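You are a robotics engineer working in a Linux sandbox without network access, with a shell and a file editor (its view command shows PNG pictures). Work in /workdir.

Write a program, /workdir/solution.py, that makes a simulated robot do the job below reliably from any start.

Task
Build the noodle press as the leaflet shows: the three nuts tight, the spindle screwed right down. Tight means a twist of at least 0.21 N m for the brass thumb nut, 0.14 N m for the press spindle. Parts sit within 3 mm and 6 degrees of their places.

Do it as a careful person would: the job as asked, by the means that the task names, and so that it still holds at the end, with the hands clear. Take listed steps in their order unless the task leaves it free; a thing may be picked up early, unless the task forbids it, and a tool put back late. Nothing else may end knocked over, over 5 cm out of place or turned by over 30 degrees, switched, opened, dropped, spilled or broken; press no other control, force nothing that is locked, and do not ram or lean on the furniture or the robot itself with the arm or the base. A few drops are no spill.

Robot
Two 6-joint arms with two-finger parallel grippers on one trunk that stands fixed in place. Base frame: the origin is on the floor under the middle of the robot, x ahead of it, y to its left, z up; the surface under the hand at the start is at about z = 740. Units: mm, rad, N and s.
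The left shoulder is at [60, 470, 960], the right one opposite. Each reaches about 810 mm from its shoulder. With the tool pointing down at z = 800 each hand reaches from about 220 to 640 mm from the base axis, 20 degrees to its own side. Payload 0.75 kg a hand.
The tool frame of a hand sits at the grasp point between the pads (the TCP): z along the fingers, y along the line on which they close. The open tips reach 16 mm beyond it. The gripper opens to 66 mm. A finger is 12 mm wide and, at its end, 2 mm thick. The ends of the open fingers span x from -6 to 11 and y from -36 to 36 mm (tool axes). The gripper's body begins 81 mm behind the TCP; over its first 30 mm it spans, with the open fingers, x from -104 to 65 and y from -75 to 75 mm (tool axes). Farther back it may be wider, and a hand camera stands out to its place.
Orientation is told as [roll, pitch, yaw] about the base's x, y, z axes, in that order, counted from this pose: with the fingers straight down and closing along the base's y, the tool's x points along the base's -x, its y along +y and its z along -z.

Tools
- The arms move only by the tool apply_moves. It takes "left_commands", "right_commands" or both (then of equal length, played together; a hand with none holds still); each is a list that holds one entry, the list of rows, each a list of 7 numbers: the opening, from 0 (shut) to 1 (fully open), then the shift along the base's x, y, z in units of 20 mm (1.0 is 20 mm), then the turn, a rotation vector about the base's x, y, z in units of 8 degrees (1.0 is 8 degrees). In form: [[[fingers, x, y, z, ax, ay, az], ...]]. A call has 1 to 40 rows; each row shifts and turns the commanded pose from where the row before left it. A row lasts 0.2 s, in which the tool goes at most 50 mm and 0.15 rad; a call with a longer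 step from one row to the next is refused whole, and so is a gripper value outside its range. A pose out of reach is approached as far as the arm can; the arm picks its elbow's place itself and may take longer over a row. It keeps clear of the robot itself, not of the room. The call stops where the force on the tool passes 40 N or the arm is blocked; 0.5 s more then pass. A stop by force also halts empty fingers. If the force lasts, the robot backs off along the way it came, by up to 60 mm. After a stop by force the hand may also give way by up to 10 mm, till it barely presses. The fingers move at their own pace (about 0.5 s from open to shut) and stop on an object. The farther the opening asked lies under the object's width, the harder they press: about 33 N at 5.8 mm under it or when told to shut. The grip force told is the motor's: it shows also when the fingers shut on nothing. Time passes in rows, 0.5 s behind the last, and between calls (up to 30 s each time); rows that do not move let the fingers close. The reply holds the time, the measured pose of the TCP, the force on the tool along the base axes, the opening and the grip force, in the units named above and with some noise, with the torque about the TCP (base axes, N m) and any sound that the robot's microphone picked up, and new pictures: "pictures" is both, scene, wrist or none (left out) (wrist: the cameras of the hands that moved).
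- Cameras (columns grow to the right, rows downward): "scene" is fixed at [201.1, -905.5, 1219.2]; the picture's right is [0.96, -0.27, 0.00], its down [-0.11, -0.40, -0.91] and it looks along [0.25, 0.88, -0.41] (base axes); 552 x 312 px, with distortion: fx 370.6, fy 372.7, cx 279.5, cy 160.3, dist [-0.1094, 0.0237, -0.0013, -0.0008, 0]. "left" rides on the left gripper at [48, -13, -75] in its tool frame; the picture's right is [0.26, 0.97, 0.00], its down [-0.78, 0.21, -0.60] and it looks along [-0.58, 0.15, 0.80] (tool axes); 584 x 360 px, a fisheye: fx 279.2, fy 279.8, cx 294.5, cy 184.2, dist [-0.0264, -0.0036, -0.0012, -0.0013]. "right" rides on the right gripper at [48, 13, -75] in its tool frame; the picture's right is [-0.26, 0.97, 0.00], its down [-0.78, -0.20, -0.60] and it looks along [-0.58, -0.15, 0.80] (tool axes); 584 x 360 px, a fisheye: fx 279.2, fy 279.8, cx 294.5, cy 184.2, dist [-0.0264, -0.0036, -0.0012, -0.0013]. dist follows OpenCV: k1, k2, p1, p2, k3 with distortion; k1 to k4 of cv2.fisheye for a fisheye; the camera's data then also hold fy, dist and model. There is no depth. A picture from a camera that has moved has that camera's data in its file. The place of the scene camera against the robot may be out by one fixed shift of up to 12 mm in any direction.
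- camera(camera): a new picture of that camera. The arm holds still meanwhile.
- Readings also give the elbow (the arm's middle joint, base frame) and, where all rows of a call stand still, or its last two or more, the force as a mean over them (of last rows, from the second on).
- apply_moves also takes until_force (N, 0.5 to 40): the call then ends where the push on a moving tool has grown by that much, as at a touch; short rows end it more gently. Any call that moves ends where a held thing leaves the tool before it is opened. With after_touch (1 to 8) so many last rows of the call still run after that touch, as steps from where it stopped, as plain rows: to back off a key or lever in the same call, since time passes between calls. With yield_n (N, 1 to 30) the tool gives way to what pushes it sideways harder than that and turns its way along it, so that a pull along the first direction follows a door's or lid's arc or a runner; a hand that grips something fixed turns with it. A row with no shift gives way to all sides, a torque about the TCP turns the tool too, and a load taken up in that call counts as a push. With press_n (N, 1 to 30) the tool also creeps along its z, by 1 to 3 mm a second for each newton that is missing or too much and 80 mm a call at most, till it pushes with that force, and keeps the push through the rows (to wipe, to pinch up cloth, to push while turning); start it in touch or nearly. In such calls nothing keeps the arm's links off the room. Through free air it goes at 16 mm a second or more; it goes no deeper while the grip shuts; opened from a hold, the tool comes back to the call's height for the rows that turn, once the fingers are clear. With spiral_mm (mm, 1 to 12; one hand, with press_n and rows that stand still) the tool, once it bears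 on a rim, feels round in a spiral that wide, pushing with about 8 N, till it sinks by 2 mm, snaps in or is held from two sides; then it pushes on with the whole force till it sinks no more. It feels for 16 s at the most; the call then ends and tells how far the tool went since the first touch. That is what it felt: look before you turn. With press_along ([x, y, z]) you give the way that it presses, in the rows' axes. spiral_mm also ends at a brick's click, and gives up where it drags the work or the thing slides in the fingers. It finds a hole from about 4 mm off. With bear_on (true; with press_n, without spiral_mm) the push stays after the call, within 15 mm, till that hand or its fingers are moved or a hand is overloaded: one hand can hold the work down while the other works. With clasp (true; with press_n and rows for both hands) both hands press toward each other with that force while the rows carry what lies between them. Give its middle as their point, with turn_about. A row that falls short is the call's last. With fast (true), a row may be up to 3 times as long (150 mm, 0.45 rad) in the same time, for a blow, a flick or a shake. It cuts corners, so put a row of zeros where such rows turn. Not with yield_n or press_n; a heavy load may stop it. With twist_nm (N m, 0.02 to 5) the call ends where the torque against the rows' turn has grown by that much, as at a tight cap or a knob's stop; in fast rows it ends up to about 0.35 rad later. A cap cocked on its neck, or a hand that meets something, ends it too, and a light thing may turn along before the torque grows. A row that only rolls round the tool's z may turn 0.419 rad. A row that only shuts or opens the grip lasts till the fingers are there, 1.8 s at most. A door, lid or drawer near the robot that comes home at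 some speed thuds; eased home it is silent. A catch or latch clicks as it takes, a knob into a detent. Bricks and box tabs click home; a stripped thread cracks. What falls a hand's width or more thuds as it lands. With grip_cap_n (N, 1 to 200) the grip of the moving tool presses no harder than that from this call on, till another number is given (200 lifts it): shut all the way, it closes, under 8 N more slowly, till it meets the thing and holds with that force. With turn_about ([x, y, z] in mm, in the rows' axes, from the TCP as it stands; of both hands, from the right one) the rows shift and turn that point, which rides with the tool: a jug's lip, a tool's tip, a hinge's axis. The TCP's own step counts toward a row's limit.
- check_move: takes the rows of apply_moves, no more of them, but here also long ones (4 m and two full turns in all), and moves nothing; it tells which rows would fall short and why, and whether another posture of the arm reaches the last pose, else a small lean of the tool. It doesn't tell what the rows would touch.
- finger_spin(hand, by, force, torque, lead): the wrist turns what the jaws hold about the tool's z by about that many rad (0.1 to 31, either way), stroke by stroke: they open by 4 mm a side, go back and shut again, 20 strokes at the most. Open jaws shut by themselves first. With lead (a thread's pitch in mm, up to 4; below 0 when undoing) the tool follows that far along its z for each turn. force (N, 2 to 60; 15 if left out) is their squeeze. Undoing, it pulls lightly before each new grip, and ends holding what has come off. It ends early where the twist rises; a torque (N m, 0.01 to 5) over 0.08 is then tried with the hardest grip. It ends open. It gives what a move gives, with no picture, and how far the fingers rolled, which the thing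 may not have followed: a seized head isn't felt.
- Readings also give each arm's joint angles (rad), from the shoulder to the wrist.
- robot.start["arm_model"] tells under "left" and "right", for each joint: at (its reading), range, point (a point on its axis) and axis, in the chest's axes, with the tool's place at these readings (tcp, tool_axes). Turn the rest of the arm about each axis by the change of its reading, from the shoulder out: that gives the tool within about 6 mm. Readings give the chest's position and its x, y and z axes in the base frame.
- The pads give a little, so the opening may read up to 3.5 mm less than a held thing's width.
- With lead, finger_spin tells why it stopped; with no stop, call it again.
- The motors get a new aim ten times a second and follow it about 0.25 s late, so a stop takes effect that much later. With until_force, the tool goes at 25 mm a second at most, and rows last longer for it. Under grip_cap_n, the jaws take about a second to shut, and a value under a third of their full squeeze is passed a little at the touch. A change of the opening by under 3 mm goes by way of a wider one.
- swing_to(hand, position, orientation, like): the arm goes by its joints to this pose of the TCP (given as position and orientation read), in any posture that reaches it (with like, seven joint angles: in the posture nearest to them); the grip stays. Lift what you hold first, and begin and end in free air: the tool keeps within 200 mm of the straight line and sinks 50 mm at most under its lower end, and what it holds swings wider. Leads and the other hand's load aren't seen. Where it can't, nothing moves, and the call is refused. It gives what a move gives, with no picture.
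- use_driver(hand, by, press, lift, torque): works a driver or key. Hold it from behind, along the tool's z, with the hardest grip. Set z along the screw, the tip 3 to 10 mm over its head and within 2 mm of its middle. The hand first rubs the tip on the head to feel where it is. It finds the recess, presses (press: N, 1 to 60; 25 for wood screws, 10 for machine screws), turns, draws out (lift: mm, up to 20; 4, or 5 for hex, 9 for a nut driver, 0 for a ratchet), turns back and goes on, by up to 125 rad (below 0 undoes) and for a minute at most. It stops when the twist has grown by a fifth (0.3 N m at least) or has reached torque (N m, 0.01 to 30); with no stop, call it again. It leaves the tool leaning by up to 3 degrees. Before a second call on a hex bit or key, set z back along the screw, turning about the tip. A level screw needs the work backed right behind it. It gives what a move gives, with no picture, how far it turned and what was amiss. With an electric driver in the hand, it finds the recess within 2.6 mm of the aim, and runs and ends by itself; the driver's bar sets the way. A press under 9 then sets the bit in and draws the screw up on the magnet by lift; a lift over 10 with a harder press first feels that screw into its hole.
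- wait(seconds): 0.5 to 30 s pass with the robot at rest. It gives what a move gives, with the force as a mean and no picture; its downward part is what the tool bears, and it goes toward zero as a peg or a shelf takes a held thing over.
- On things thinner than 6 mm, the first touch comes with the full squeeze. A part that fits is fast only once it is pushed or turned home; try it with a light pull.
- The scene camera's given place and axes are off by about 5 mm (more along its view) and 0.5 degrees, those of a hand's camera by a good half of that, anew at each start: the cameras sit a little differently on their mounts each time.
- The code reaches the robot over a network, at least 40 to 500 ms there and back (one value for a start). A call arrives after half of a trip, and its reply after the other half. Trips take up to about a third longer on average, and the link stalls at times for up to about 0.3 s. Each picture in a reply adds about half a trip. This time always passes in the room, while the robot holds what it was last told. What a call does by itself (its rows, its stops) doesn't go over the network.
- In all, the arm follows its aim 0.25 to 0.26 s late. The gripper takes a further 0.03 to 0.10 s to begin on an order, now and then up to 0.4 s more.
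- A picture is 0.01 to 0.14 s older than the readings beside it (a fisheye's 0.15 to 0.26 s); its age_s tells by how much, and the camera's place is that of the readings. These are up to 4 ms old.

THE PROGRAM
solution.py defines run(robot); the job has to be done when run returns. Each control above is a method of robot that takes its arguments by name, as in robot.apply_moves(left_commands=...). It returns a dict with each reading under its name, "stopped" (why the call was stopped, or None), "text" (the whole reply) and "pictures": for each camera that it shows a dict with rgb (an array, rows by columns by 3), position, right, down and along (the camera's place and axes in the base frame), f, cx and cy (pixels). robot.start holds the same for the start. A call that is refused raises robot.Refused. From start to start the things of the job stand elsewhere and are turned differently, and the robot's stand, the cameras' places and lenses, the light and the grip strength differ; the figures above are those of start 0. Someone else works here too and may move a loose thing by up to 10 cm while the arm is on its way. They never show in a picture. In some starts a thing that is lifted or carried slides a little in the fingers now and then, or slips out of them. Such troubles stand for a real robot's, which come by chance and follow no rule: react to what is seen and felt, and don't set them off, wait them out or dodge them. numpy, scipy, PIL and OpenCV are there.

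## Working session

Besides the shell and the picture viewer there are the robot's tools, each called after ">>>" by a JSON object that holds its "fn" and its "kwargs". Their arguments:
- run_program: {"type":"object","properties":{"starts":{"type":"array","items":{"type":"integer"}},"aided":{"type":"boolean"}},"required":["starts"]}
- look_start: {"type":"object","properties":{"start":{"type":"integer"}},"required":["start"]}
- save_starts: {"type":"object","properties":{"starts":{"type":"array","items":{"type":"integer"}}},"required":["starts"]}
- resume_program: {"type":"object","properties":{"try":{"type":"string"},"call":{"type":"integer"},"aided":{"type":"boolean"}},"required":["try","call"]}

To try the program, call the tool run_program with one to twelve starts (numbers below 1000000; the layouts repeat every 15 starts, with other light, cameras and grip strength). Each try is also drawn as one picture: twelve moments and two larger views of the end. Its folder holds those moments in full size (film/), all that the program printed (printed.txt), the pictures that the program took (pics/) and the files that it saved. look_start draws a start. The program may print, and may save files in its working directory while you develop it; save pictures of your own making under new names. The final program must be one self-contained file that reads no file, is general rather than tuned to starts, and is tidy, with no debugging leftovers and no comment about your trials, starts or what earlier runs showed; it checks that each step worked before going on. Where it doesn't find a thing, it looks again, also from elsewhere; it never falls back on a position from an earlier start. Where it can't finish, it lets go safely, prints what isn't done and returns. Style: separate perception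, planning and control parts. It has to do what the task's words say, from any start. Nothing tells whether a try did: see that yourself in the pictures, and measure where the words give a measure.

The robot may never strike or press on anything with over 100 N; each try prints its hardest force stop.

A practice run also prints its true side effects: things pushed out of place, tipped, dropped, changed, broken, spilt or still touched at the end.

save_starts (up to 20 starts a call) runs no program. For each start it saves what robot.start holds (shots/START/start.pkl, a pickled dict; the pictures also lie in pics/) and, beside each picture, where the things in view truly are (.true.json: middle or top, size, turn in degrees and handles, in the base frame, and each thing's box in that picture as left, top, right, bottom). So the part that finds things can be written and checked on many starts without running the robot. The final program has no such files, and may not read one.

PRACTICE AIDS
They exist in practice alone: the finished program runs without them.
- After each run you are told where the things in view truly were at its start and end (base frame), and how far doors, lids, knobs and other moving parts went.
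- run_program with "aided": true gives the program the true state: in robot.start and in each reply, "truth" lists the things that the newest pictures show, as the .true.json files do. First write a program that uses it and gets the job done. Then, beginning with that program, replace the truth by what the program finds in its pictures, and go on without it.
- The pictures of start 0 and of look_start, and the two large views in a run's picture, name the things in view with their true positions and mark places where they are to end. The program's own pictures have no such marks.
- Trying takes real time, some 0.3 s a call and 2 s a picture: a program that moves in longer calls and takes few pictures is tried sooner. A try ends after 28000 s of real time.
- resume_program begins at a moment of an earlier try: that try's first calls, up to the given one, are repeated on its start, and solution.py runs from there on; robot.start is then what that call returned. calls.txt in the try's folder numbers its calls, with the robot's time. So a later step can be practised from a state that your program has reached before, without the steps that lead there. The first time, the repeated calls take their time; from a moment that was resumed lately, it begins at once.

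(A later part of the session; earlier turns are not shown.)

```bash
cd /workdir && tail -60 solution.py | cut -c1-220 | sed -n '/_RESUME = /,$p'; ls /tmp/*.py; cat runs/020_start77/trace.txt | grep -v "track\|held" | cut -c1-170 | head -150
```

```text
_RESUME = ''
def _HOOK(job):
    job.recover()
    planner = job.planner
    while True:
        drag = next_drag(planner, 720.0 if not job.drags else np.inf)
        if not drag: break
        job.next_step()
    rng = np.random.default_rng(1)
    for kind, offs in ((NUT, grid(span(1.6, .8), span(1.6, .8), [0])), (LONG_SLEEVE, grid(span(2.4, 1.2), span(1.2, 1.2), [0]))):
        step = [s for s in STEPS if s.kind is kind][0]
        carry = planner.next_carry(step); put, grip = carry.put, carry.grip; key = put.seat
        _say("CARRY", carry.hand, kind.name, grip.lean)
        arm = job.call_up(carry.hand, carry.take.opening); job.take(arm, carry)
        above = ROD_TOP + LOOKING_GAP
        arm.settle(job.rows_lift(arm) + job.rows_to(arm, shifted(put.T, Z * (above - step.rest)) @ inverse(arm.in_hand)), rounds=1)
        job.line_up(arm, step, key, above)
        job.sight_seat(arm, step, key)
        base = job.over_seat(arm, step, key, step.entry); in_hand = arm.in_hand.copy()
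        out = unit((base[:3, 3] - SHOULDER[arm.hand]) * [1, 1, 0]); A = np.array([out, np.cross(Z, out), Z])
        where = lambda: _v(A @ ((arm.tool @ in_hand)[:3, 3] - (base @ in_hand)[:3, 3]))
        for i, o in enumerate(offs):
            o = o @ A
            arm.go(arm.rows_line(shifted(arm.aim, Z * (base[2, 3] + 7 - arm.aim[2, 3])), pace=6))
            t0 = _R[0].t
            arm.settle(arm.rows_line(shifted(base, o + Z * 7), pace=6), tolerance=0.5, rounds=3)
            rec = ["PECK", kind.name[:10], _v(A @ o), "t%.0f" % (_R[0].t - t0), where()]
            arm.go(arm.rows_line(shifted(arm.aim, -Z * (7 + step.probe)), pace=3), hold=2)
            rec.append(where())
            if arm.miss[5] > 4.5:
                for r in (3, 6):
                    rows = arm.rows_rest(); centre = arm.command[:3, 3] - out * 2.0
                    for t in np.linspace(0, 1, 13)[1:]:
                        point = centre + r * math.sin(np.pi * t) ** 0.6 * rot_z(2 * TURN * t)[:, 0]
                        rows.append(arm.row(np.r_[0, 0, 0, point - arm.command[:3, 3]]))
                    arm.go(rows, hold=2); rec.append("w%d" % r + where())
                    if arm.miss[5] < 4.5: break
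            _say(*rec); print(*rec)
            if i % 5 == 4:
                arm.settle(arm.rows_line(shifted(base, Z * 16), pace=6), rounds=1)
                job.sight_seat(arm, step, key)
                print("   now", _v(A @ ((job.over_seat(arm, step, key, step.entry) @ in_hand)[:3, 3] - (base @ in_hand)[:3, 3])))
        arm.settle(arm.rows_line(shifted(base, Z * 16), pace=6), rounds=1)
        job.set_down(arm, carry.take.T, grip.width)
    job.run = lambda: None
/tmp/a.py
/tmp/all.py
/tmp/b.py
/tmp/c1.py
/tmp/cache.py
/tmp/e.py
/tmp/e1.py
/tmp/e2.py
/tmp/e3.py
/tmp/e4.py
/tmp/e5.py
/tmp/e6.py
/tmp/e7.py
/tmp/e8.py
/tmp/e9.py
/tmp/f1.py
/tmp/f2.py
/tmp/g1.py
/tmp/g2.py
/tmp/hook.py
/tmp/mk.py
/tmp/spfit.py
/tmp/t.py
/tmp/t2.py
/tmp/v.py
   0    0.0 RECOVER None
  27   44.7    known press foot (416.6,-50.9,814.6) t0.0 err(1.6,-0.9,0.6) t0
  27   44.7    known blue bridge (469.7,-383.3,762.2) t0.0 err(3.6,-2.4,0.2) t0
  27   44.7    known short black sleeve (391.2,323.5,772.5) t0.0 err(0.2,1.5,0.5) t0
  27   44.7    known red cup holder (470.7,262.9,754.0) t0.0 err(0.3,0.9,0.0) t0
  27   44.7    known short black sleeve (343.8,113.7,772.5) t0.0 err(0.8,-0.3,0.5) t0
  27   44.7    known catch dish (277.5,-432.5,761.5) t0.0 err(3.5,-3.5,0.5) t0
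  27   44.7    known short black sleeve (470.3,376.9,762.5) t0.0 err(0.3,1.9,0.5) t0
  27   44.7    known brass cup (256.8,-247.9,775.0) t0.0 err(1.8,-2.9,0.0) t0
  27   44.7    known long steel sleeve (388.7,200.3,780.0) t0.0 err(0.7,0.3,0.0) t0
  27   44.7    known brass thumb nut (417.1,152.1,757.5) t0.0 err(1.1,0.1,0.5) t0
  27   44.7    known brass thumb nut (483.6,128.4,757.5) t0.0 err(1.6,0.4,0.5) t0
  27   44.7    known brass thumb nut (563.2,146.2,757.5) t0.0 err(1.2,1.2,0.5) t0
  27   44.7    known long steel sleeve (273.6,356.9,780.0) t0.0 err(-0.4,0.9,0.0) t0
  27   44.7    known long steel sleeve (288.3,184.0,780.0) t0.0 err(0.3,0.0,-0.0) t0
  27   44.7    known piston (381.8,390.6,771.0) t0.0 err(-0.2,1.6,0.0) t0
  27   44.7    known press spindle (507.1,-215.2,782.0) t0.0 err(3.1,-2.2,0.0) t0
  27   44.7 state, cpu 41
  27   44.7 DRAG right 1 (-56.0,40.0,0.0) (387.5,-38.3)
  37   99.9    pulled (-55.1,40.6,-0.0) of (-56.0,40.0,0.0)
  40  103.5 CARRY left brass thumb nut 0
  48  125.0    close True w28.0 miss (0.8,0.2,0.1)(0.0,-0.0,0.1)
  50  130.0    seat gap (-0.6,-1.1,-18.9)(-0.8,-0.9,-0.0) miss (0.9,1.9,-5.0)(0.6,0.2,0.2) w28.0
  51  130.0    seat gap (-0.5,-1.0,-19.1)(-0.6,-1.2,-0.0) miss (0.9,1.9,-5.0)(0.6,0.2,0.2) w28.0
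  57  146.8 PECK brass thum (-1.6,-1.6,0.0) t5 (-1.4,-1.3,7.5) (-1.2,-1.7,1.0) w3(-2.6,-1.6,1.1) w6(-2.1,-0.3,-3.7)
  62  157.8 PECK brass thum (-1.6,-0.8,0.0) t7 (-1.1,-1.0,8.9) (-1.7,0.2,-4.4)
  69  176.1 PECK brass thum (-1.6,0.0,0.0) t7 (-2.4,-0.2,5.7) (-2.0,-0.4,-3.1) w3(-2.8,-0.4,-4.0) w6(-1.8,-0.5,-2.7)
  76  194.6 PECK brass thum (-1.6,0.8,0.0) t7 (-0.7,1.4,7.9) (-0.4,2.0,1.0) w3(0.0,2.0,1.0) w6(-0.5,1.6,1.0)
  81  208.2 PECK brass thum (-1.6,1.6,0.0) t2 (-1.4,1.3,6.6) (-0.0,1.5,1.0) w3(-0.6,1.6,1.0) w6(-0.8,1.4,1.0)
  83  211.6    seat gap (-0.5,0.3,-21.8)(-2.5,-1.9,-0.0) miss (-0.0,0.2,0.5)(-0.1,-0.2,-0.2) w27.9
  90  230.2 PECK brass thum (-0.8,-1.6,0.0) t7 (0.2,-1.2,5.9) (0.6,-1.7,0.7) w3(-0.7,-1.5,1.1) w6(-1.2,-0.5,-0.4)
  95  241.1 PECK brass thum (-0.8,-0.8,0.0) t7 (-0.4,0.5,4.7) (-0.1,-0.4,-4.1)
 100  251.9 PECK brass thum (-0.8,0.0,0.0) t7 (-1.5,-0.4,6.4) (-0.1,-0.2,-4.5)
 105  265.5 PECK brass thum (-0.8,0.8,0.0) t2 (-1.0,0.7,5.9) (0.2,-0.1,-2.5) w3(-0.3,-0.2,-2.6) w6(-0.2,-0.3,-1.4)
 112  283.8 PECK brass thum (-0.8,1.6,0.0) t7 (-0.9,2.9,6.2) (2.2,2.7,0.2) w3(0.9,2.7,0.7) w6(0.8,2.3,0.7)
 114  287.2    seat gap (-0.7,-0.8,-24.2)(-10.7,-7.4,-0.0) miss (0.7,0.1,1.5)(-0.2,-0.1,0.4) w27.4
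 121  305.9 PECK brass thum (-0.0,-1.6,0.0) t7 (0.2,-0.6,3.8) (1.4,-0.6,-0.8) w3(-0.7,-0.6,-3.3) w6(0.9,-0.8,-1.2)
 126  316.7 PECK brass thum (-0.0,-0.8,0.0) t7 (-0.1,-0.9,7.5) (-0.3,-0.6,-4.7)
 130  325.3 PECK brass thum (0.0,0.0,0.0) t5 (0.0,-0.4,7.2) (-0.2,-0.4,-4.7)
 133  331.6 PECK brass thum (0.0,0.8,0.0) t2 (-0.0,0.7,6.3) (-0.4,-0.3,-4.7)
 139  347.6 PECK brass thum (0.0,1.6,0.0) t5 (0.2,2.0,6.8) (2.3,1.6,-0.1) w3(0.3,1.0,0.5) w6(-0.1,-0.0,-2.2)
 141  351.0    seat gap (-0.2,-1.4,-25.6)(-11.6,-8.1,-0.0) miss (0.1,0.7,2.4)(-0.1,0.1,0.0) w27.4
 148  369.6 PECK brass thum (0.8,-1.6,0.0) t7 (0.6,-1.3,7.2) (3.3,-1.4,-0.9) w3(0.4,-1.3,-1.4) w6(-0.2,-0.9,-3.0)
 155  388.1 PECK brass thum (0.8,-0.8,0.0) t7 (0.8,-0.9,5.7) (1.7,-0.5,-1.8) w3(-0.2,-0.6,-3.3) w6(0.1,-0.5,-3.9)
 162  406.4 PECK brass thum (0.8,-0.0,0.0) t7 (-0.1,0.4,2.7) (1.7,-0.2,-1.5) w3(0.9,-0.4,-1.9) w6(1.0,-0.8,-2.3)
 168  422.4 PECK brass thum (0.8,0.8,0.0) t5 (0.6,0.6,7.6) (1.8,-0.0,-1.8) w3(0.2,-0.5,-3.2) w6(0.1,-0.3,-5.0)
 174  437.1 PECK brass thum (0.8,1.6,0.0) t7 (0.2,1.4,5.5) (2.7,0.1,-1.3) w3(0.2,-0.5,-4.5)
 176  440.4    seat gap (1.6,-1.5,-21.8)(-14.8,-10.2,-0.0) miss (-0.6,0.1,-1.6)(0.1,0.4,0.0) w27.3
 180  449.1 PECK brass thum (1.6,-1.6,0.0) t5 (1.3,-1.7,5.2) (0.2,-0.8,-4.5)
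 185  459.9 PECK brass thum (1.6,-0.8,0.0) t7 (1.0,-1.3,7.3) (0.2,-0.4,-4.9)
 191  474.5 PECK brass thum (1.6,-0.0,0.0) t7 (2.2,0.3,8.3) (1.8,-0.4,-2.5) w3(0.3,-0.5,-4.9)
 197  489.1 PECK brass thum (1.6,0.8,0.0) t7 (1.7,1.5,6.1) (2.2,-0.6,-2.2) w3(0.4,-0.5,-5.0)
 202  502.8 PECK brass thum (1.6,1.6,0.0) t2 (1.5,2.0,7.2) (3.8,2.0,-1.1) w3(0.4,-0.3,-4.0) w6(0.3,-0.7,-5.3)
 204  506.2    seat gap (1.4,-2.3,-20.6)(-16.4,-11.4,-0.0) miss (-0.6,0.8,-3.0)(0.4,0.5,-0.1) w27.3
 209  519.2    let go, miss (1.5,-0.5,6.0)(-0.4,-0.6,0.1) w27.3
 212  522.4 CARRY left long steel sleeve -12
 217  535.7    close True w17.5 miss (-0.8,0.1,-0.6)(-0.1,0.1,-0.2)
 219  541.1    seat gap (-1.0,-1.8,-152.1)(-1.4,0.0,0.0) miss (0.4,1.1,-1.4)(0.3,0.1,0.2) w17.5
 220  541.1    seat gap (-0.9,-1.7,-152.4)(-1.4,0.1,0.0) miss (0.4,1.1,-1.4)(0.3,0.1,0.2) w17.5
 226  556.8 PECK long steel (-2.4,-1.2,0.0) t7 (-2.7,-1.5,6.1) (-1.2,-0.5,-5.1) w3(-3.1,0.1,-10.4)
 231  569.4 PECK long steel (-2.4,0.0,0.0) t5 (-2.8,0.0,7.4) (-1.4,0.2,-5.6) w3(-2.7,0.3,-11.3)
 237  584.4 PECK long steel (-2.4,1.2,0.0) t7 (-3.2,1.3,6.6) (-1.3,0.8,-4.8) w3(-3.8,0.4,-10.2)
 242  595.7 PECK long steel (-1.2,-1.2,0.0) t7 (-0.7,-1.0,7.1) (-1.1,-0.5,-10.9)
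 247  607.0 PECK long steel (-1.2,0.0,0.0) t7 (0.0,1.1,6.6) (-1.8,-0.1,-9.2)
 249  610.3    seat gap (-0.6,1.6,-154.8)(1.4,0.7,0.0) miss (-0.1,0.1,2.3)(-0.4,-0.2,0.1) w16.9
 254  623.1 PECK long steel (-1.2,1.2,0.0) t5 (-1.1,1.2,8.3) (-0.3,0.7,-5.7) w3(-1.7,0.7,-9.3)
 260  638.0 PECK long steel (0.0,-1.2,0.0) t7 (-1.1,-0.5,5.6) (0.9,0.2,-5.9) w3(-0.9,0.1,-8.7)
 265  649.4 PECK long steel (0.0,0.0,0.0) t7 (-0.1,-0.1,7.5) (-0.1,0.9,-6.9)
 270  661.8 PECK long steel (-0.0,1.2,0.0) t5 (0.4,1.4,6.9) (-0.0,1.1,-5.6) w3(-1.0,0.8,-10.8)
 275  672.9 PECK long steel (1.2,-1.2,0.0) t7 (0.3,-1.2,6.5) (0.8,-0.1,-6.7)
 277  676.4    seat gap (0.6,-0.6,-150.4)(-1.0,-1.4,-0.0) miss (-0.2,0.3,-2.2)(0.4,0.3,0.0) w16.9
 282  689.2 PECK long steel (1.2,-0.0,0.0) t5 (1.3,0.4,7.5) (1.0,0.5,-5.6) w3(-0.4,0.3,-9.6)
 287  700.5 PECK long steel (1.2,1.2,0.0) t7 (1.6,0.6,7.3) (0.6,1.1,-7.4)
 290  707.1 PECK long steel (2.4,-1.2,0.0) t3 (2.4,-0.9,6.1) (1.5,-0.1,-8.1)
 295  718.3 PECK long steel (2.4,-0.0,0.0) t7 (2.6,-0.0,6.3) (2.0,0.4,-6.8)
 301  733.3 PECK long steel (2.4,1.2,0.0) t7 (1.8,1.9,6.9) (1.4,1.0,-6.3) w3(0.6,0.5,-10.7)
 303  736.6    seat gap (1.7,-1.6,-151.3)(-1.8,-2.5,-0.0) miss (-0.4,0.7,-1.2)(0.1,0.3,0.2) w16.9
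 308  749.8    let go, miss (-0.5,-0.4,3.5)(-0.2,-0.1,0.2) w16.9
 311  752.9 END cpu 52 rss 251
```

```bash
cd /workdir && grep -n "SCREW\|SETBACK" runs/019_start68/trace.txt | cut -c1-150 | tail -40; grep -c stroke runs/019_start*/trace.txt
```

```text
115: 164  391.5 !! SETBACK the right arm was stopped in row 10 (right hand): the held thing left the tool; the commanded pose is now the measured one
162: 202  479.5 !! SETBACK the left arm was stopped in row 11 (left hand): the held thing left the tool; the commanded pose is now the measured one
360: 412  986.5 !! SETBACK the blue bridge does not go into its place
458: 491 1183.1 !! SETBACK the blue bridge does not go into its place
618: 630 1516.9 !! SETBACK the brass thumb nut does not go into its place
663: 666 1606.1 !! SETBACK the brass thumb nut is not where it was
685: 678 1635.3 !! SETBACK the brass thumb nut is not where it was
734: 717 1723.5 SCREW brass thumb nut (356.5,17.5,890.7) t0.1 err(-4.5,1.5,-0.3) t0
758: 772 1843.1 SCREW brass thumb nut (314.1,-97.1,890.9) t0.3 err(-3.9,-0.1,-0.1) t0
782: 825 1966.6 SCREW brass thumb nut (434.7,-81.6,891.3) t0.4 err(-3.3,-3.6,0.3) t0
791: 844 2003.8 !! SETBACK the brass thumb nut is not on its thread
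815: 883 2079.8 !! SETBACK not found: brass thumb nut
836: 916 2142.4 !! SETBACK not found: brass thumb nut
857: 949 2202.3 !! SETBACK not found: brass thumb nut
878: 982 2264.4 !! SETBACK not found: brass thumb nut
899:1015 2326.4 !! SETBACK not found: brass thumb nut
920:1048 2391.6 !! SETBACK not found: brass thumb nut
941:1081 2455.7 !! SETBACK not found: brass thumb nut
962:1114 2519.1 !! SETBACK not found: brass thumb nut
983:1147 2582.2 !! SETBACK not found: brass thumb nut
1004:1180 2643.3 !! SETBACK not found: brass thumb nut
runs/019_start60/trace.txt:34
runs/019_start61/trace.txt:0
runs/019_start62/trace.txt:0
runs/019_start63/trace.txt:0
runs/019_start64/trace.txt:0
runs/019_start65/trace.txt:0
runs/019_start67/trace.txt:0
runs/019_start68/trace.txt:15
runs/019_start69/trace.txt:0
runs/019_start70/trace.txt:35
runs/019_start73/trace.txt:34
runs/019_start74/trace.txt:34
```

```bash
cd /workdir && python tools/tr.py 019_start68 717-846; python tools/tr.py 019_start70 0-9999 | sed -n '/SCREW/,$p' | cut -c1-150 | head -70
```

```text
717 1723s track 0.59 foot (367.7,-52.1,814.4) t0.1 err(-4.3,0.9,0.4) t0
717 1723s seated 0.64 nut (433.9,-77.1,891.5) t0.3 err(-4.1,0.9,0.5) t0 gap (0.5,0.3,0.7)(-0.3,0,0)
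717 1723s state, cpu 164
717 1723s SCREW nut (356.5,17.5,890.7) t0.1 err(-4.5,1.5,-0.3) t0
719 1728s track 0.73 foot (368.3,-52.2,813.5) t0.1 err(-3.7,0.8,-0.5) t0
719 1728s screw 0.58 nut (357.8,17.2,890.8) t0.1 err(-3.2,1.2,-0.2) t0 gap (0,-0.4,9.6)(0,-0.1,0)
724 1738s close True w28.1 miss (-1.1,-1.6,2.1)(-0.2,-0.1,-0.3)
725 1742s stroke [('-2.80', '0.08', 'w28.1', '(-1.5,-1.2,0.5)(-1.1,0.5,0.7)')] {'twist_nm': 0.19}
730 1752s close True w27.4 miss (-1.4,-0.6,-1.6)(0.2,0,-0.3)
731 1756s stroke [('-2.80', '0.08', 'w27.4', '(-1.9,-0.9,-2.7)(-1,0.5,0.9)')] {'twist_nm': 0.19}
736 1767s close True w28.1 miss (-1.1,-1,2.3)(-0.2,0,0)
737 1770s stroke [('-2.80', '0.09', 'w28.1', '(-1.6,-1.1,0.9)(-1.1,0.6,0.9)')] {'twist_nm': 0.19}
741 1779s close True w27.4 miss (-1.1,-0.1,-0.8)(0.3,0.2,0)
742 1783s stroke [('-2.80', '0.06', 'w27.4', '(-2.4,-0.5,-1.6)(-0.7,0.6,0.8)')] {'twist_nm': 0.19}
746 1792s close True w28.1 miss (-0.8,-1.3,1.2)(0,0.2,-0.2)
747 1795s stroke [('-2.80', '0.00', 'w28.1', '(-1.2,-1.1,0)(-1.1,0.5,1)')] {'twist_nm': 0.19}
751 1804s close True w28.1 miss (-1,-0.2,0.2)(0.1,0.3,0.1)
752 1807s stroke [('-2.80', '0.03', 'w27.7', '(-2.1,-0.3,-0.9)(-1,0.5,0.8)')] {'twist_nm': 0.19}
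756 1816s close True w27.4 miss (-0.6,-1.5,2.2)(-0.3,0,-0.1)
757 1819s stroke [('-1.88', '-0.19', 'w26.6', '(0,0,0)(0,0,0)')] {'twist_nm': 0.19}
757 1819s stopped: stopped in row 14 (left hand): the torque grew by the amount asked ['-0.19'] {'twist_nm': 0.19}
763 1831s close True w27.7 miss (-0.9,0.2,-0.4)(0.1,0.5,0.1)
769 1840s tighten 0.37 2.66:0.03:47.5 2.66:0.11:27.7 2.52:0.25:28.1 2.46:0.18:28.1 2.40:0.22:27.7 2.34:0.18:27.4 2.29:0.29:27.4 2.24:0.40:27.4 miss (-0.1,-0.1,0.3)(0.3,0.
769 1840s let go, miss (-0.1,-0.1,0.3)(0.3,0.2,1.2) w27.4
772 1843s track 0.72 foot (368.6,-52.9,814.3) t0.3 err(-3.4,0.1,0.3) t0
772 1843s screw 0.63 nut (358.2,16.8,883.6) t0.2 err(-3.8,0.8,0.6) t0 gap (0.1,0.4,1.6)(-0.1,0,0)
772 1843s state, cpu 166
772 1843s SCREW nut (314.1,-97.1,890.9) t0.3 err(-3.9,-0.1,-0.1) t0
776 1858s track 0.74 foot (369,-56.2,812.7) t0.3 err(-3,-3.2,-1.3) t0
776 1858s screw 0.62 nut (314.3,-100.2,890.3) t0.2 err(-3.7,-3.2,-0.7) t0 gap (0.6,0.2,10.1)(0,0.1,0)
780 1866s close True w27.7 miss (0,1.3,2.9)(0.5,-0.3,0)
781 1869s stroke [('-2.80', '0.09', 'w27.4', '(-0.8,2.3,1.6)(0.7,-1.4,1)')] {'twist_nm': 0.19}
785 1878s close True w27.4 miss (0,1.9,2.5)(0.3,-0.3,0)
786 1881s stroke [('-2.80', '0.07', 'w27.4', '(-1,1.7,1.1)(0.4,-1.1,0.8)')] {'twist_nm': 0.19}
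791 1892s close True w28.1 miss (-1.5,0.4,-0.4)(-0.1,0,0.3)
792 1896s stroke [('-2.80', '0.06', 'w28.1', '(-1.2,-0.5,-1.5)(0.3,-0.9,0.7)')] {'twist_nm': 0.19}
797 1907s close True w27.4 miss (-1.6,0.3,-0.6)(-0.1,0.1,-0.1)
798 1910s stroke [('-2.80', '0.06', 'w27.4', '(-1.3,-0.4,-1.6)(0.2,-1,0.2)')] {'twist_nm': 0.19}
803 1921s close True w28.1 miss (-0.3,0.9,0.1)(0.1,0,0)
804 1925s stroke [('-2.80', '0.05', 'w28.1', '(-1.1,0.9,-1.1)(0.4,-1,0.7)')] {'twist_nm': 0.19}
807 1931s close True w27.4 miss (-1.4,-0.4,1.6)(0.1,-0.1,-0.1)
808 1934s stroke [('-2.80', '0.02', 'w27.4', '(-1.1,-0.6,0.5)(0.2,-0.8,0.6)')] {'twist_nm': 0.19}
812 1943s close True w28.1 miss (-0.3,0.4,1)(0.2,0,-0.2)
813 1946s stroke [('-1.81', '-0.20', 'w27.7', '(0,0,0)(0,0,0)')] {'twist_nm': 0.19}
813 1946s stopped: stopped in row 13 (right hand): the torque grew by the amount asked ['-0.20'] {'twist_nm': 0.19}
820 1960s close True w27.4 miss (0.3,1,-0.1)(-0.1,-0.1,0)
822 1963s tighten 0.33 2.73:0.03:47.9 2.73:02:27.4 2.59:0.29:27.4 2.54:0.35:27.4 miss (0.4,0.8,-0.1)(-0.2,-0.1,0.9)
822 1963s let go, miss (0.4,0.8,-0.1)(-0.2,-0.1,0.9) w27.4
825 1966s track 0.74 foot (369.4,-56.7,814.4) t0.4 err(-2.6,-3.7,0.4) t0
825 1966s screw 0.63 nut (314.7,-101.2,883.7) t0.3 err(-3.3,-3.2,0.7) t0 gap (-0.2,-0.4,1.7)(0.1,0,0.1)
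825 1966s state, cpu 167
825 1966s SCREW nut (434.7,-81.6,891.3) t0.4 err(-3.3,-3.6,0.3) t0
827 1970s track 0.70 foot (368.5,-56.9,814.5) t0.5 err(-3.5,-3.9,0.5) t0
827 1970s screw 0.60 nut (434.2,-82.2,891.2) t0.4 err(-3.8,-4.2,0.2) t0 gap (0.5,0.2,8.4)(-0.2,0,-0.1)
835 1987s close True w28.1 miss (-1.6,0.3,-2.4)(-0.3,0.2,0.3)
836 1990s stroke [('-2.80', '0.03', 'w28.1', '(3,-4.1,3.1)(1,-0.8,0.1)')] {'twist_nm': 0.19}
841 2001s close False w7.2 miss (-0.9,1.2,-2.2)(-0.1,0,0)
841 2001s let go, miss (-0.9,1.2,-2.2)(-0.1,0,0) w7.2
844 2003s track 0.72 foot (368.9,-57,814.7) t0.4 err(-3.1,-3,0.7) t0
844 2003s screw 0.00 nut (435.1,-82.1,879.4) t0.3 err(117.1,15.9,-3.6) t0 gap (0.4,0.1,-3.6)(0,0,0)
844 2003s !! SETBACK the nut is not on its thread
844 2003s RECOVER [369.4 -56.7 814.4]
1034 2589s SCREW nut (375.4,41.1,891) t0.0 err(2.4,1.1,0) t0
1037 2602s track 0.71 foot (351.1,-23.1,814.5) t0.1 err(2.1,1.9,0.5) t0
1037 2602s screw 0.58 nut (374.6,43.4,891.4) t0.2 err(1.6,3.4,0.4) t0 gap (-0.2,0,9.2)(-0.1,-0.1,0)
1045 2620s close True w27.9 miss (-1.4,-0.8,3.5)(0.1,0.1,-0.1)
1046 2624s stroke [('-2.80', '0.02', 'w27.9', '(-2.5,-0.2,2.7)(-0.6,-1.2,0.5)')] {'twist_nm': 0.19}
1052 2637s close True w27.5 miss (-1.5,0.5,1)(0,0.1,-0.3)
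1053 2641s stroke [('-2.80', '0.07', 'w27.3', '(-2.3,-0.3,1.2)(-1.2,-1.8,0.4)')] {'twist_nm': 0.19}
1056 2648s close True w27.9 miss (-1,-1.4,-0.4)(-0.3,0,-0.4)
1057 2651s stroke [('-2.80', '0.06', 'w27.9', '(-1.9,-0.4,-0.6)(-1.3,-1.5,0.3)')] {'twist_nm': 0.19}
1060 2657s close True w27.3 miss (-0.7,-1.8,0.3)(-0.1,0.2,-0.6)
1061 2661s stroke [('-2.80', '0.08', 'w27.3', '(-1,-0.8,-0.2)(-1.5,-1.8,0.6)')] {'twist_nm': 0.19}
1064 2667s close True w27.9 miss (-1.3,-0.2,-0.5)(0,0,-0.6)
1065 2671s stroke [('-2.80', '0.01', 'w27.7', '(-2.8,0.1,0)(-0.9,-1.5,-0.1)')] {'twist_nm': 0.19}
1068 2677s close True w27.7 miss (-1,-1.2,0.1)(-0.2,0,-0.8)
1069 2681s stroke [('-2.80', '0.07', 'w27.3', '(-1,-0.9,-0.1)(-1.5,-1.9,0)')] {'twist_nm': 0.19}
1072 2687s close True w27.9 miss (-1.1,-1.1,0)(-0.1,-0.1,-0.7)
1073 2691s stroke [('-2.09', '-0.25', 'w27.5', '(0,0,0)(0,0,0)')] {'twist_nm': 0.19}
1073 2691s stopped: stopped in row 14 (left hand): the torque grew by the amount asked ['-0.25'] {'twist_nm': 0.19}
1080 2705s close True w27.5 miss (-0.9,-0.4,2.8)(0,0.3,0.1)
1081 2707s tighten 0.35 2.65:0.06:48.4 2.65:05:27.5 2.51:0.41:27.3 miss (-0.9,-0.2,3)(0,0.3,0.8)
1081 2707s let go, miss (-0.9,-0.2,3)(0,0.3,0.8) w27.3
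1084 2709s track 0.74 foot (351.2,-23.1,814.9) t0.2 err(2.2,1.9,0.9) t0
1084 2709s screw 0.63 nut (374.7,43.5,884) t0.2 err(1.7,2.5,1) t0 gap (0.1,0,1.5)(0,0,0)
1084 2709s state, cpu 216
1084 2709s SCREW nut (281.8,-35.6,891.2) t0.2 err(1.8,2.4,0.2) t0
1088 2726s track 0.50 foot (351.5,-26.6,813.8) t0.3 err(2.5,-1.6,-0.2) t0
1088 2726s screw 0.57 nut (281.8,-39.1,890.8) t0.3 err(1.8,-1.1,-0.2) t0 gap (-0.7,0.2,8.9)(0,0.1,0)
1094 2739s close True w27.3 miss (-0.5,0.8,2.1)(0.2,0.1,-0.2)
1095 2742s stroke [('-2.80', '0.09', 'w27.3', '(-0.5,0.6,1.3)(0,0,0.8)')] {'twist_nm': 0.19}
1098 2749s close True w27.9 miss (0,1.2,1.7)(0.3,-0.1,-0.3)
1099 2753s stroke [('-2.80', '0.04', 'w27.9', '(-0.4,1.2,0.6)(0.1,-0.1,0.9)')] {'twist_nm': 0.19}
1102 2760s close True w27.5 miss (-1.5,0,0.3)(-0.2,0.2,0)
1103 2763s stroke [('-2.80', '0.09', 'w27.3', '(-0.5,-0.1,-0.5)(-0.2,0.1,0.9)')] {'twist_nm': 0.19}
1106 2770s close True w27.9 miss (-0.2,1,0.8)(0.2,-0.1,-0.3)
1107 2773s stroke [('-2.80', '0.05', 'w27.9', '(-0.3,0.9,-0.2)(0.2,-0.2,0.7)')] {'twist_nm': 0.19}
1110 2781s close True w27.3 miss (-0.8,0.6,0.4)(0,0,-0.4)
1111 2784s stroke [('-2.80', '0.06', 'w27.3', '(-0.2,0.2,-0.5)(-0.1,0.1,0.9)')] {'twist_nm': 0.19}
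1114 2791s close True w27.9 miss (-0.2,0.9,0.6)(0.1,0,-0.2)
1115 2794s stroke [('-2.80', '0.04', 'w27.9', '(-0.4,0.6,-0.2)(0.1,0,0.8)')] {'twist_nm': 0.19}
1118 2801s close True w27.3 miss (-0.5,0.6,0.5)(0.1,0,-0.4)
1119 2805s stroke [('-1.82', '-0.31', 'w27.3', '(0,0,0)(0,0,0)')] {'twist_nm': 0.19}
1119 2805s stopped: stopped in row 14 (right hand): the torque grew by the amount asked ['-0.31'] {'twist_nm': 0.19}
1126 2819s close True w27.7 miss (-0.7,0.6,4.1)(0.1,0.2,0.3)
1133 2829s tighten 0.33 2.73:0.03:48.2 2.72:0.13:27.7 2.58:0.23:27.9 2.51:0.16:27.9 2.44:0.10:27.5 2.36:0.11:27.3 2.30:0.29:27.3 2.25:0.34:27.3 2.20:0
1133 2829s let go, miss (-0.4,0.9,4.3)(-0.3,0.5,1.2) w27.3
1136 2832s track 0.67 foot (350.8,-26.8,814) t0.2 err(1.8,-1.8,0) t0
1136 2832s screw 0.58 nut (281.8,-39.7,884.3) t0.1 err(1.8,-1.7,1.3) t0 gap (1,0.3,2.6)(0.1,0,0)
1136 2832s state, cpu 217
1136 2832s SCREW nut (396.9,-79.8,890.5) t0.2 err(1.9,-0.8,-0.5) t0
1138 2836s track 0.71 foot (350.7,-26.4,814.2) t0.2 err(1.7,-1.4,0.2) t0
1138 2836s screw 0.66 nut (396.4,-80,891.3) t0.3 err(1.4,-1,0.3) t0 gap (-0.1,-0.1,9.1)(0.1,-0.1,0)
1142 2845s close True w27.7 miss (0.1,1.2,1.7)(0.5,-0.3,0.2)
1143 2849s stroke [('-2.80', '0.04', 'w27.3', '(-0.2,1.3,0.5)(1.4,-0.6,0.9)')] {'twist_nm': 0.19}
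1147 2858s close True w27.9 miss (0.3,1.1,-1.2)(0.3,-0.1,-0.1)
1148 2862s stroke [('-2.80', '0.08', 'w27.5', '(-0.8,0.1,-1.8)(1.1,-0.5,0.9)')] {'twist_nm': 0.19}
1152 2871s close True w27.9 miss (-0.1,1.1,-0.4)(0.1,0,-0.2)
1153 2874s stroke [('-2.80', '0.05', 'w27.9', '(-0.4,0.8,-1.3)(1.4,-0.6,1)')] {'twist_nm': 0.19}
1159 2888s close True w27.5 miss (0.2,1.5,1.6)(0.3,-0.4,-0.2)
1160 2891s stroke [('-2.80', '0.04', 'w27.3', '(-0.4,0.7,0.6)(1.1,-0.7,0.6)')] {'twist_nm': 0.19}
1164 2900s close True w27.9 miss (-0.9,0.8,0.4)(0,0.1,0)
1165 2904s stroke [('-2.80', '0.06', 'w27.9', '(-0.5,0.1,-0.8)(1.1,-0.3,0.6)')] {'twist_nm': 0.19}
1169 2912s close True w27.3 miss (-0.5,0.7,-0.2)(0.2,-0.2,0.1)
1170 2916s stroke [('-2.80', '0.07', 'w27.3', '(-0.7,0,-0.9)(1.3,-0.6,0.7)')] {'twist_nm': 0.19}
1174 2925s close True w27.9 miss (1,1.3,1.4)(0.4,-0.3,-0.4)
1175 2928s stroke [('-2.37', '-0.29', 'w27.5', '(0,0,0)(0,0,0)')] {'twist_nm': 0.19}
1175 2928s stopped: stopped in row 14 (right hand): the torque grew by the amount asked ['-0.29'] {'twist_nm': 0.19}
1182 2943s close True w27.7 miss (0,1.1,4.8)(0.3,-0.2,0.4)
1196 2965s stopped: stopped in row 4 (right hand): the held thing left the tool ['03'] {}
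1196 2965s !! SETBACK the right arm was stopped in row 4 (right hand): the held thing left the tool
1196 2965s RECOVER [350.8 -26.8 814. ]
```

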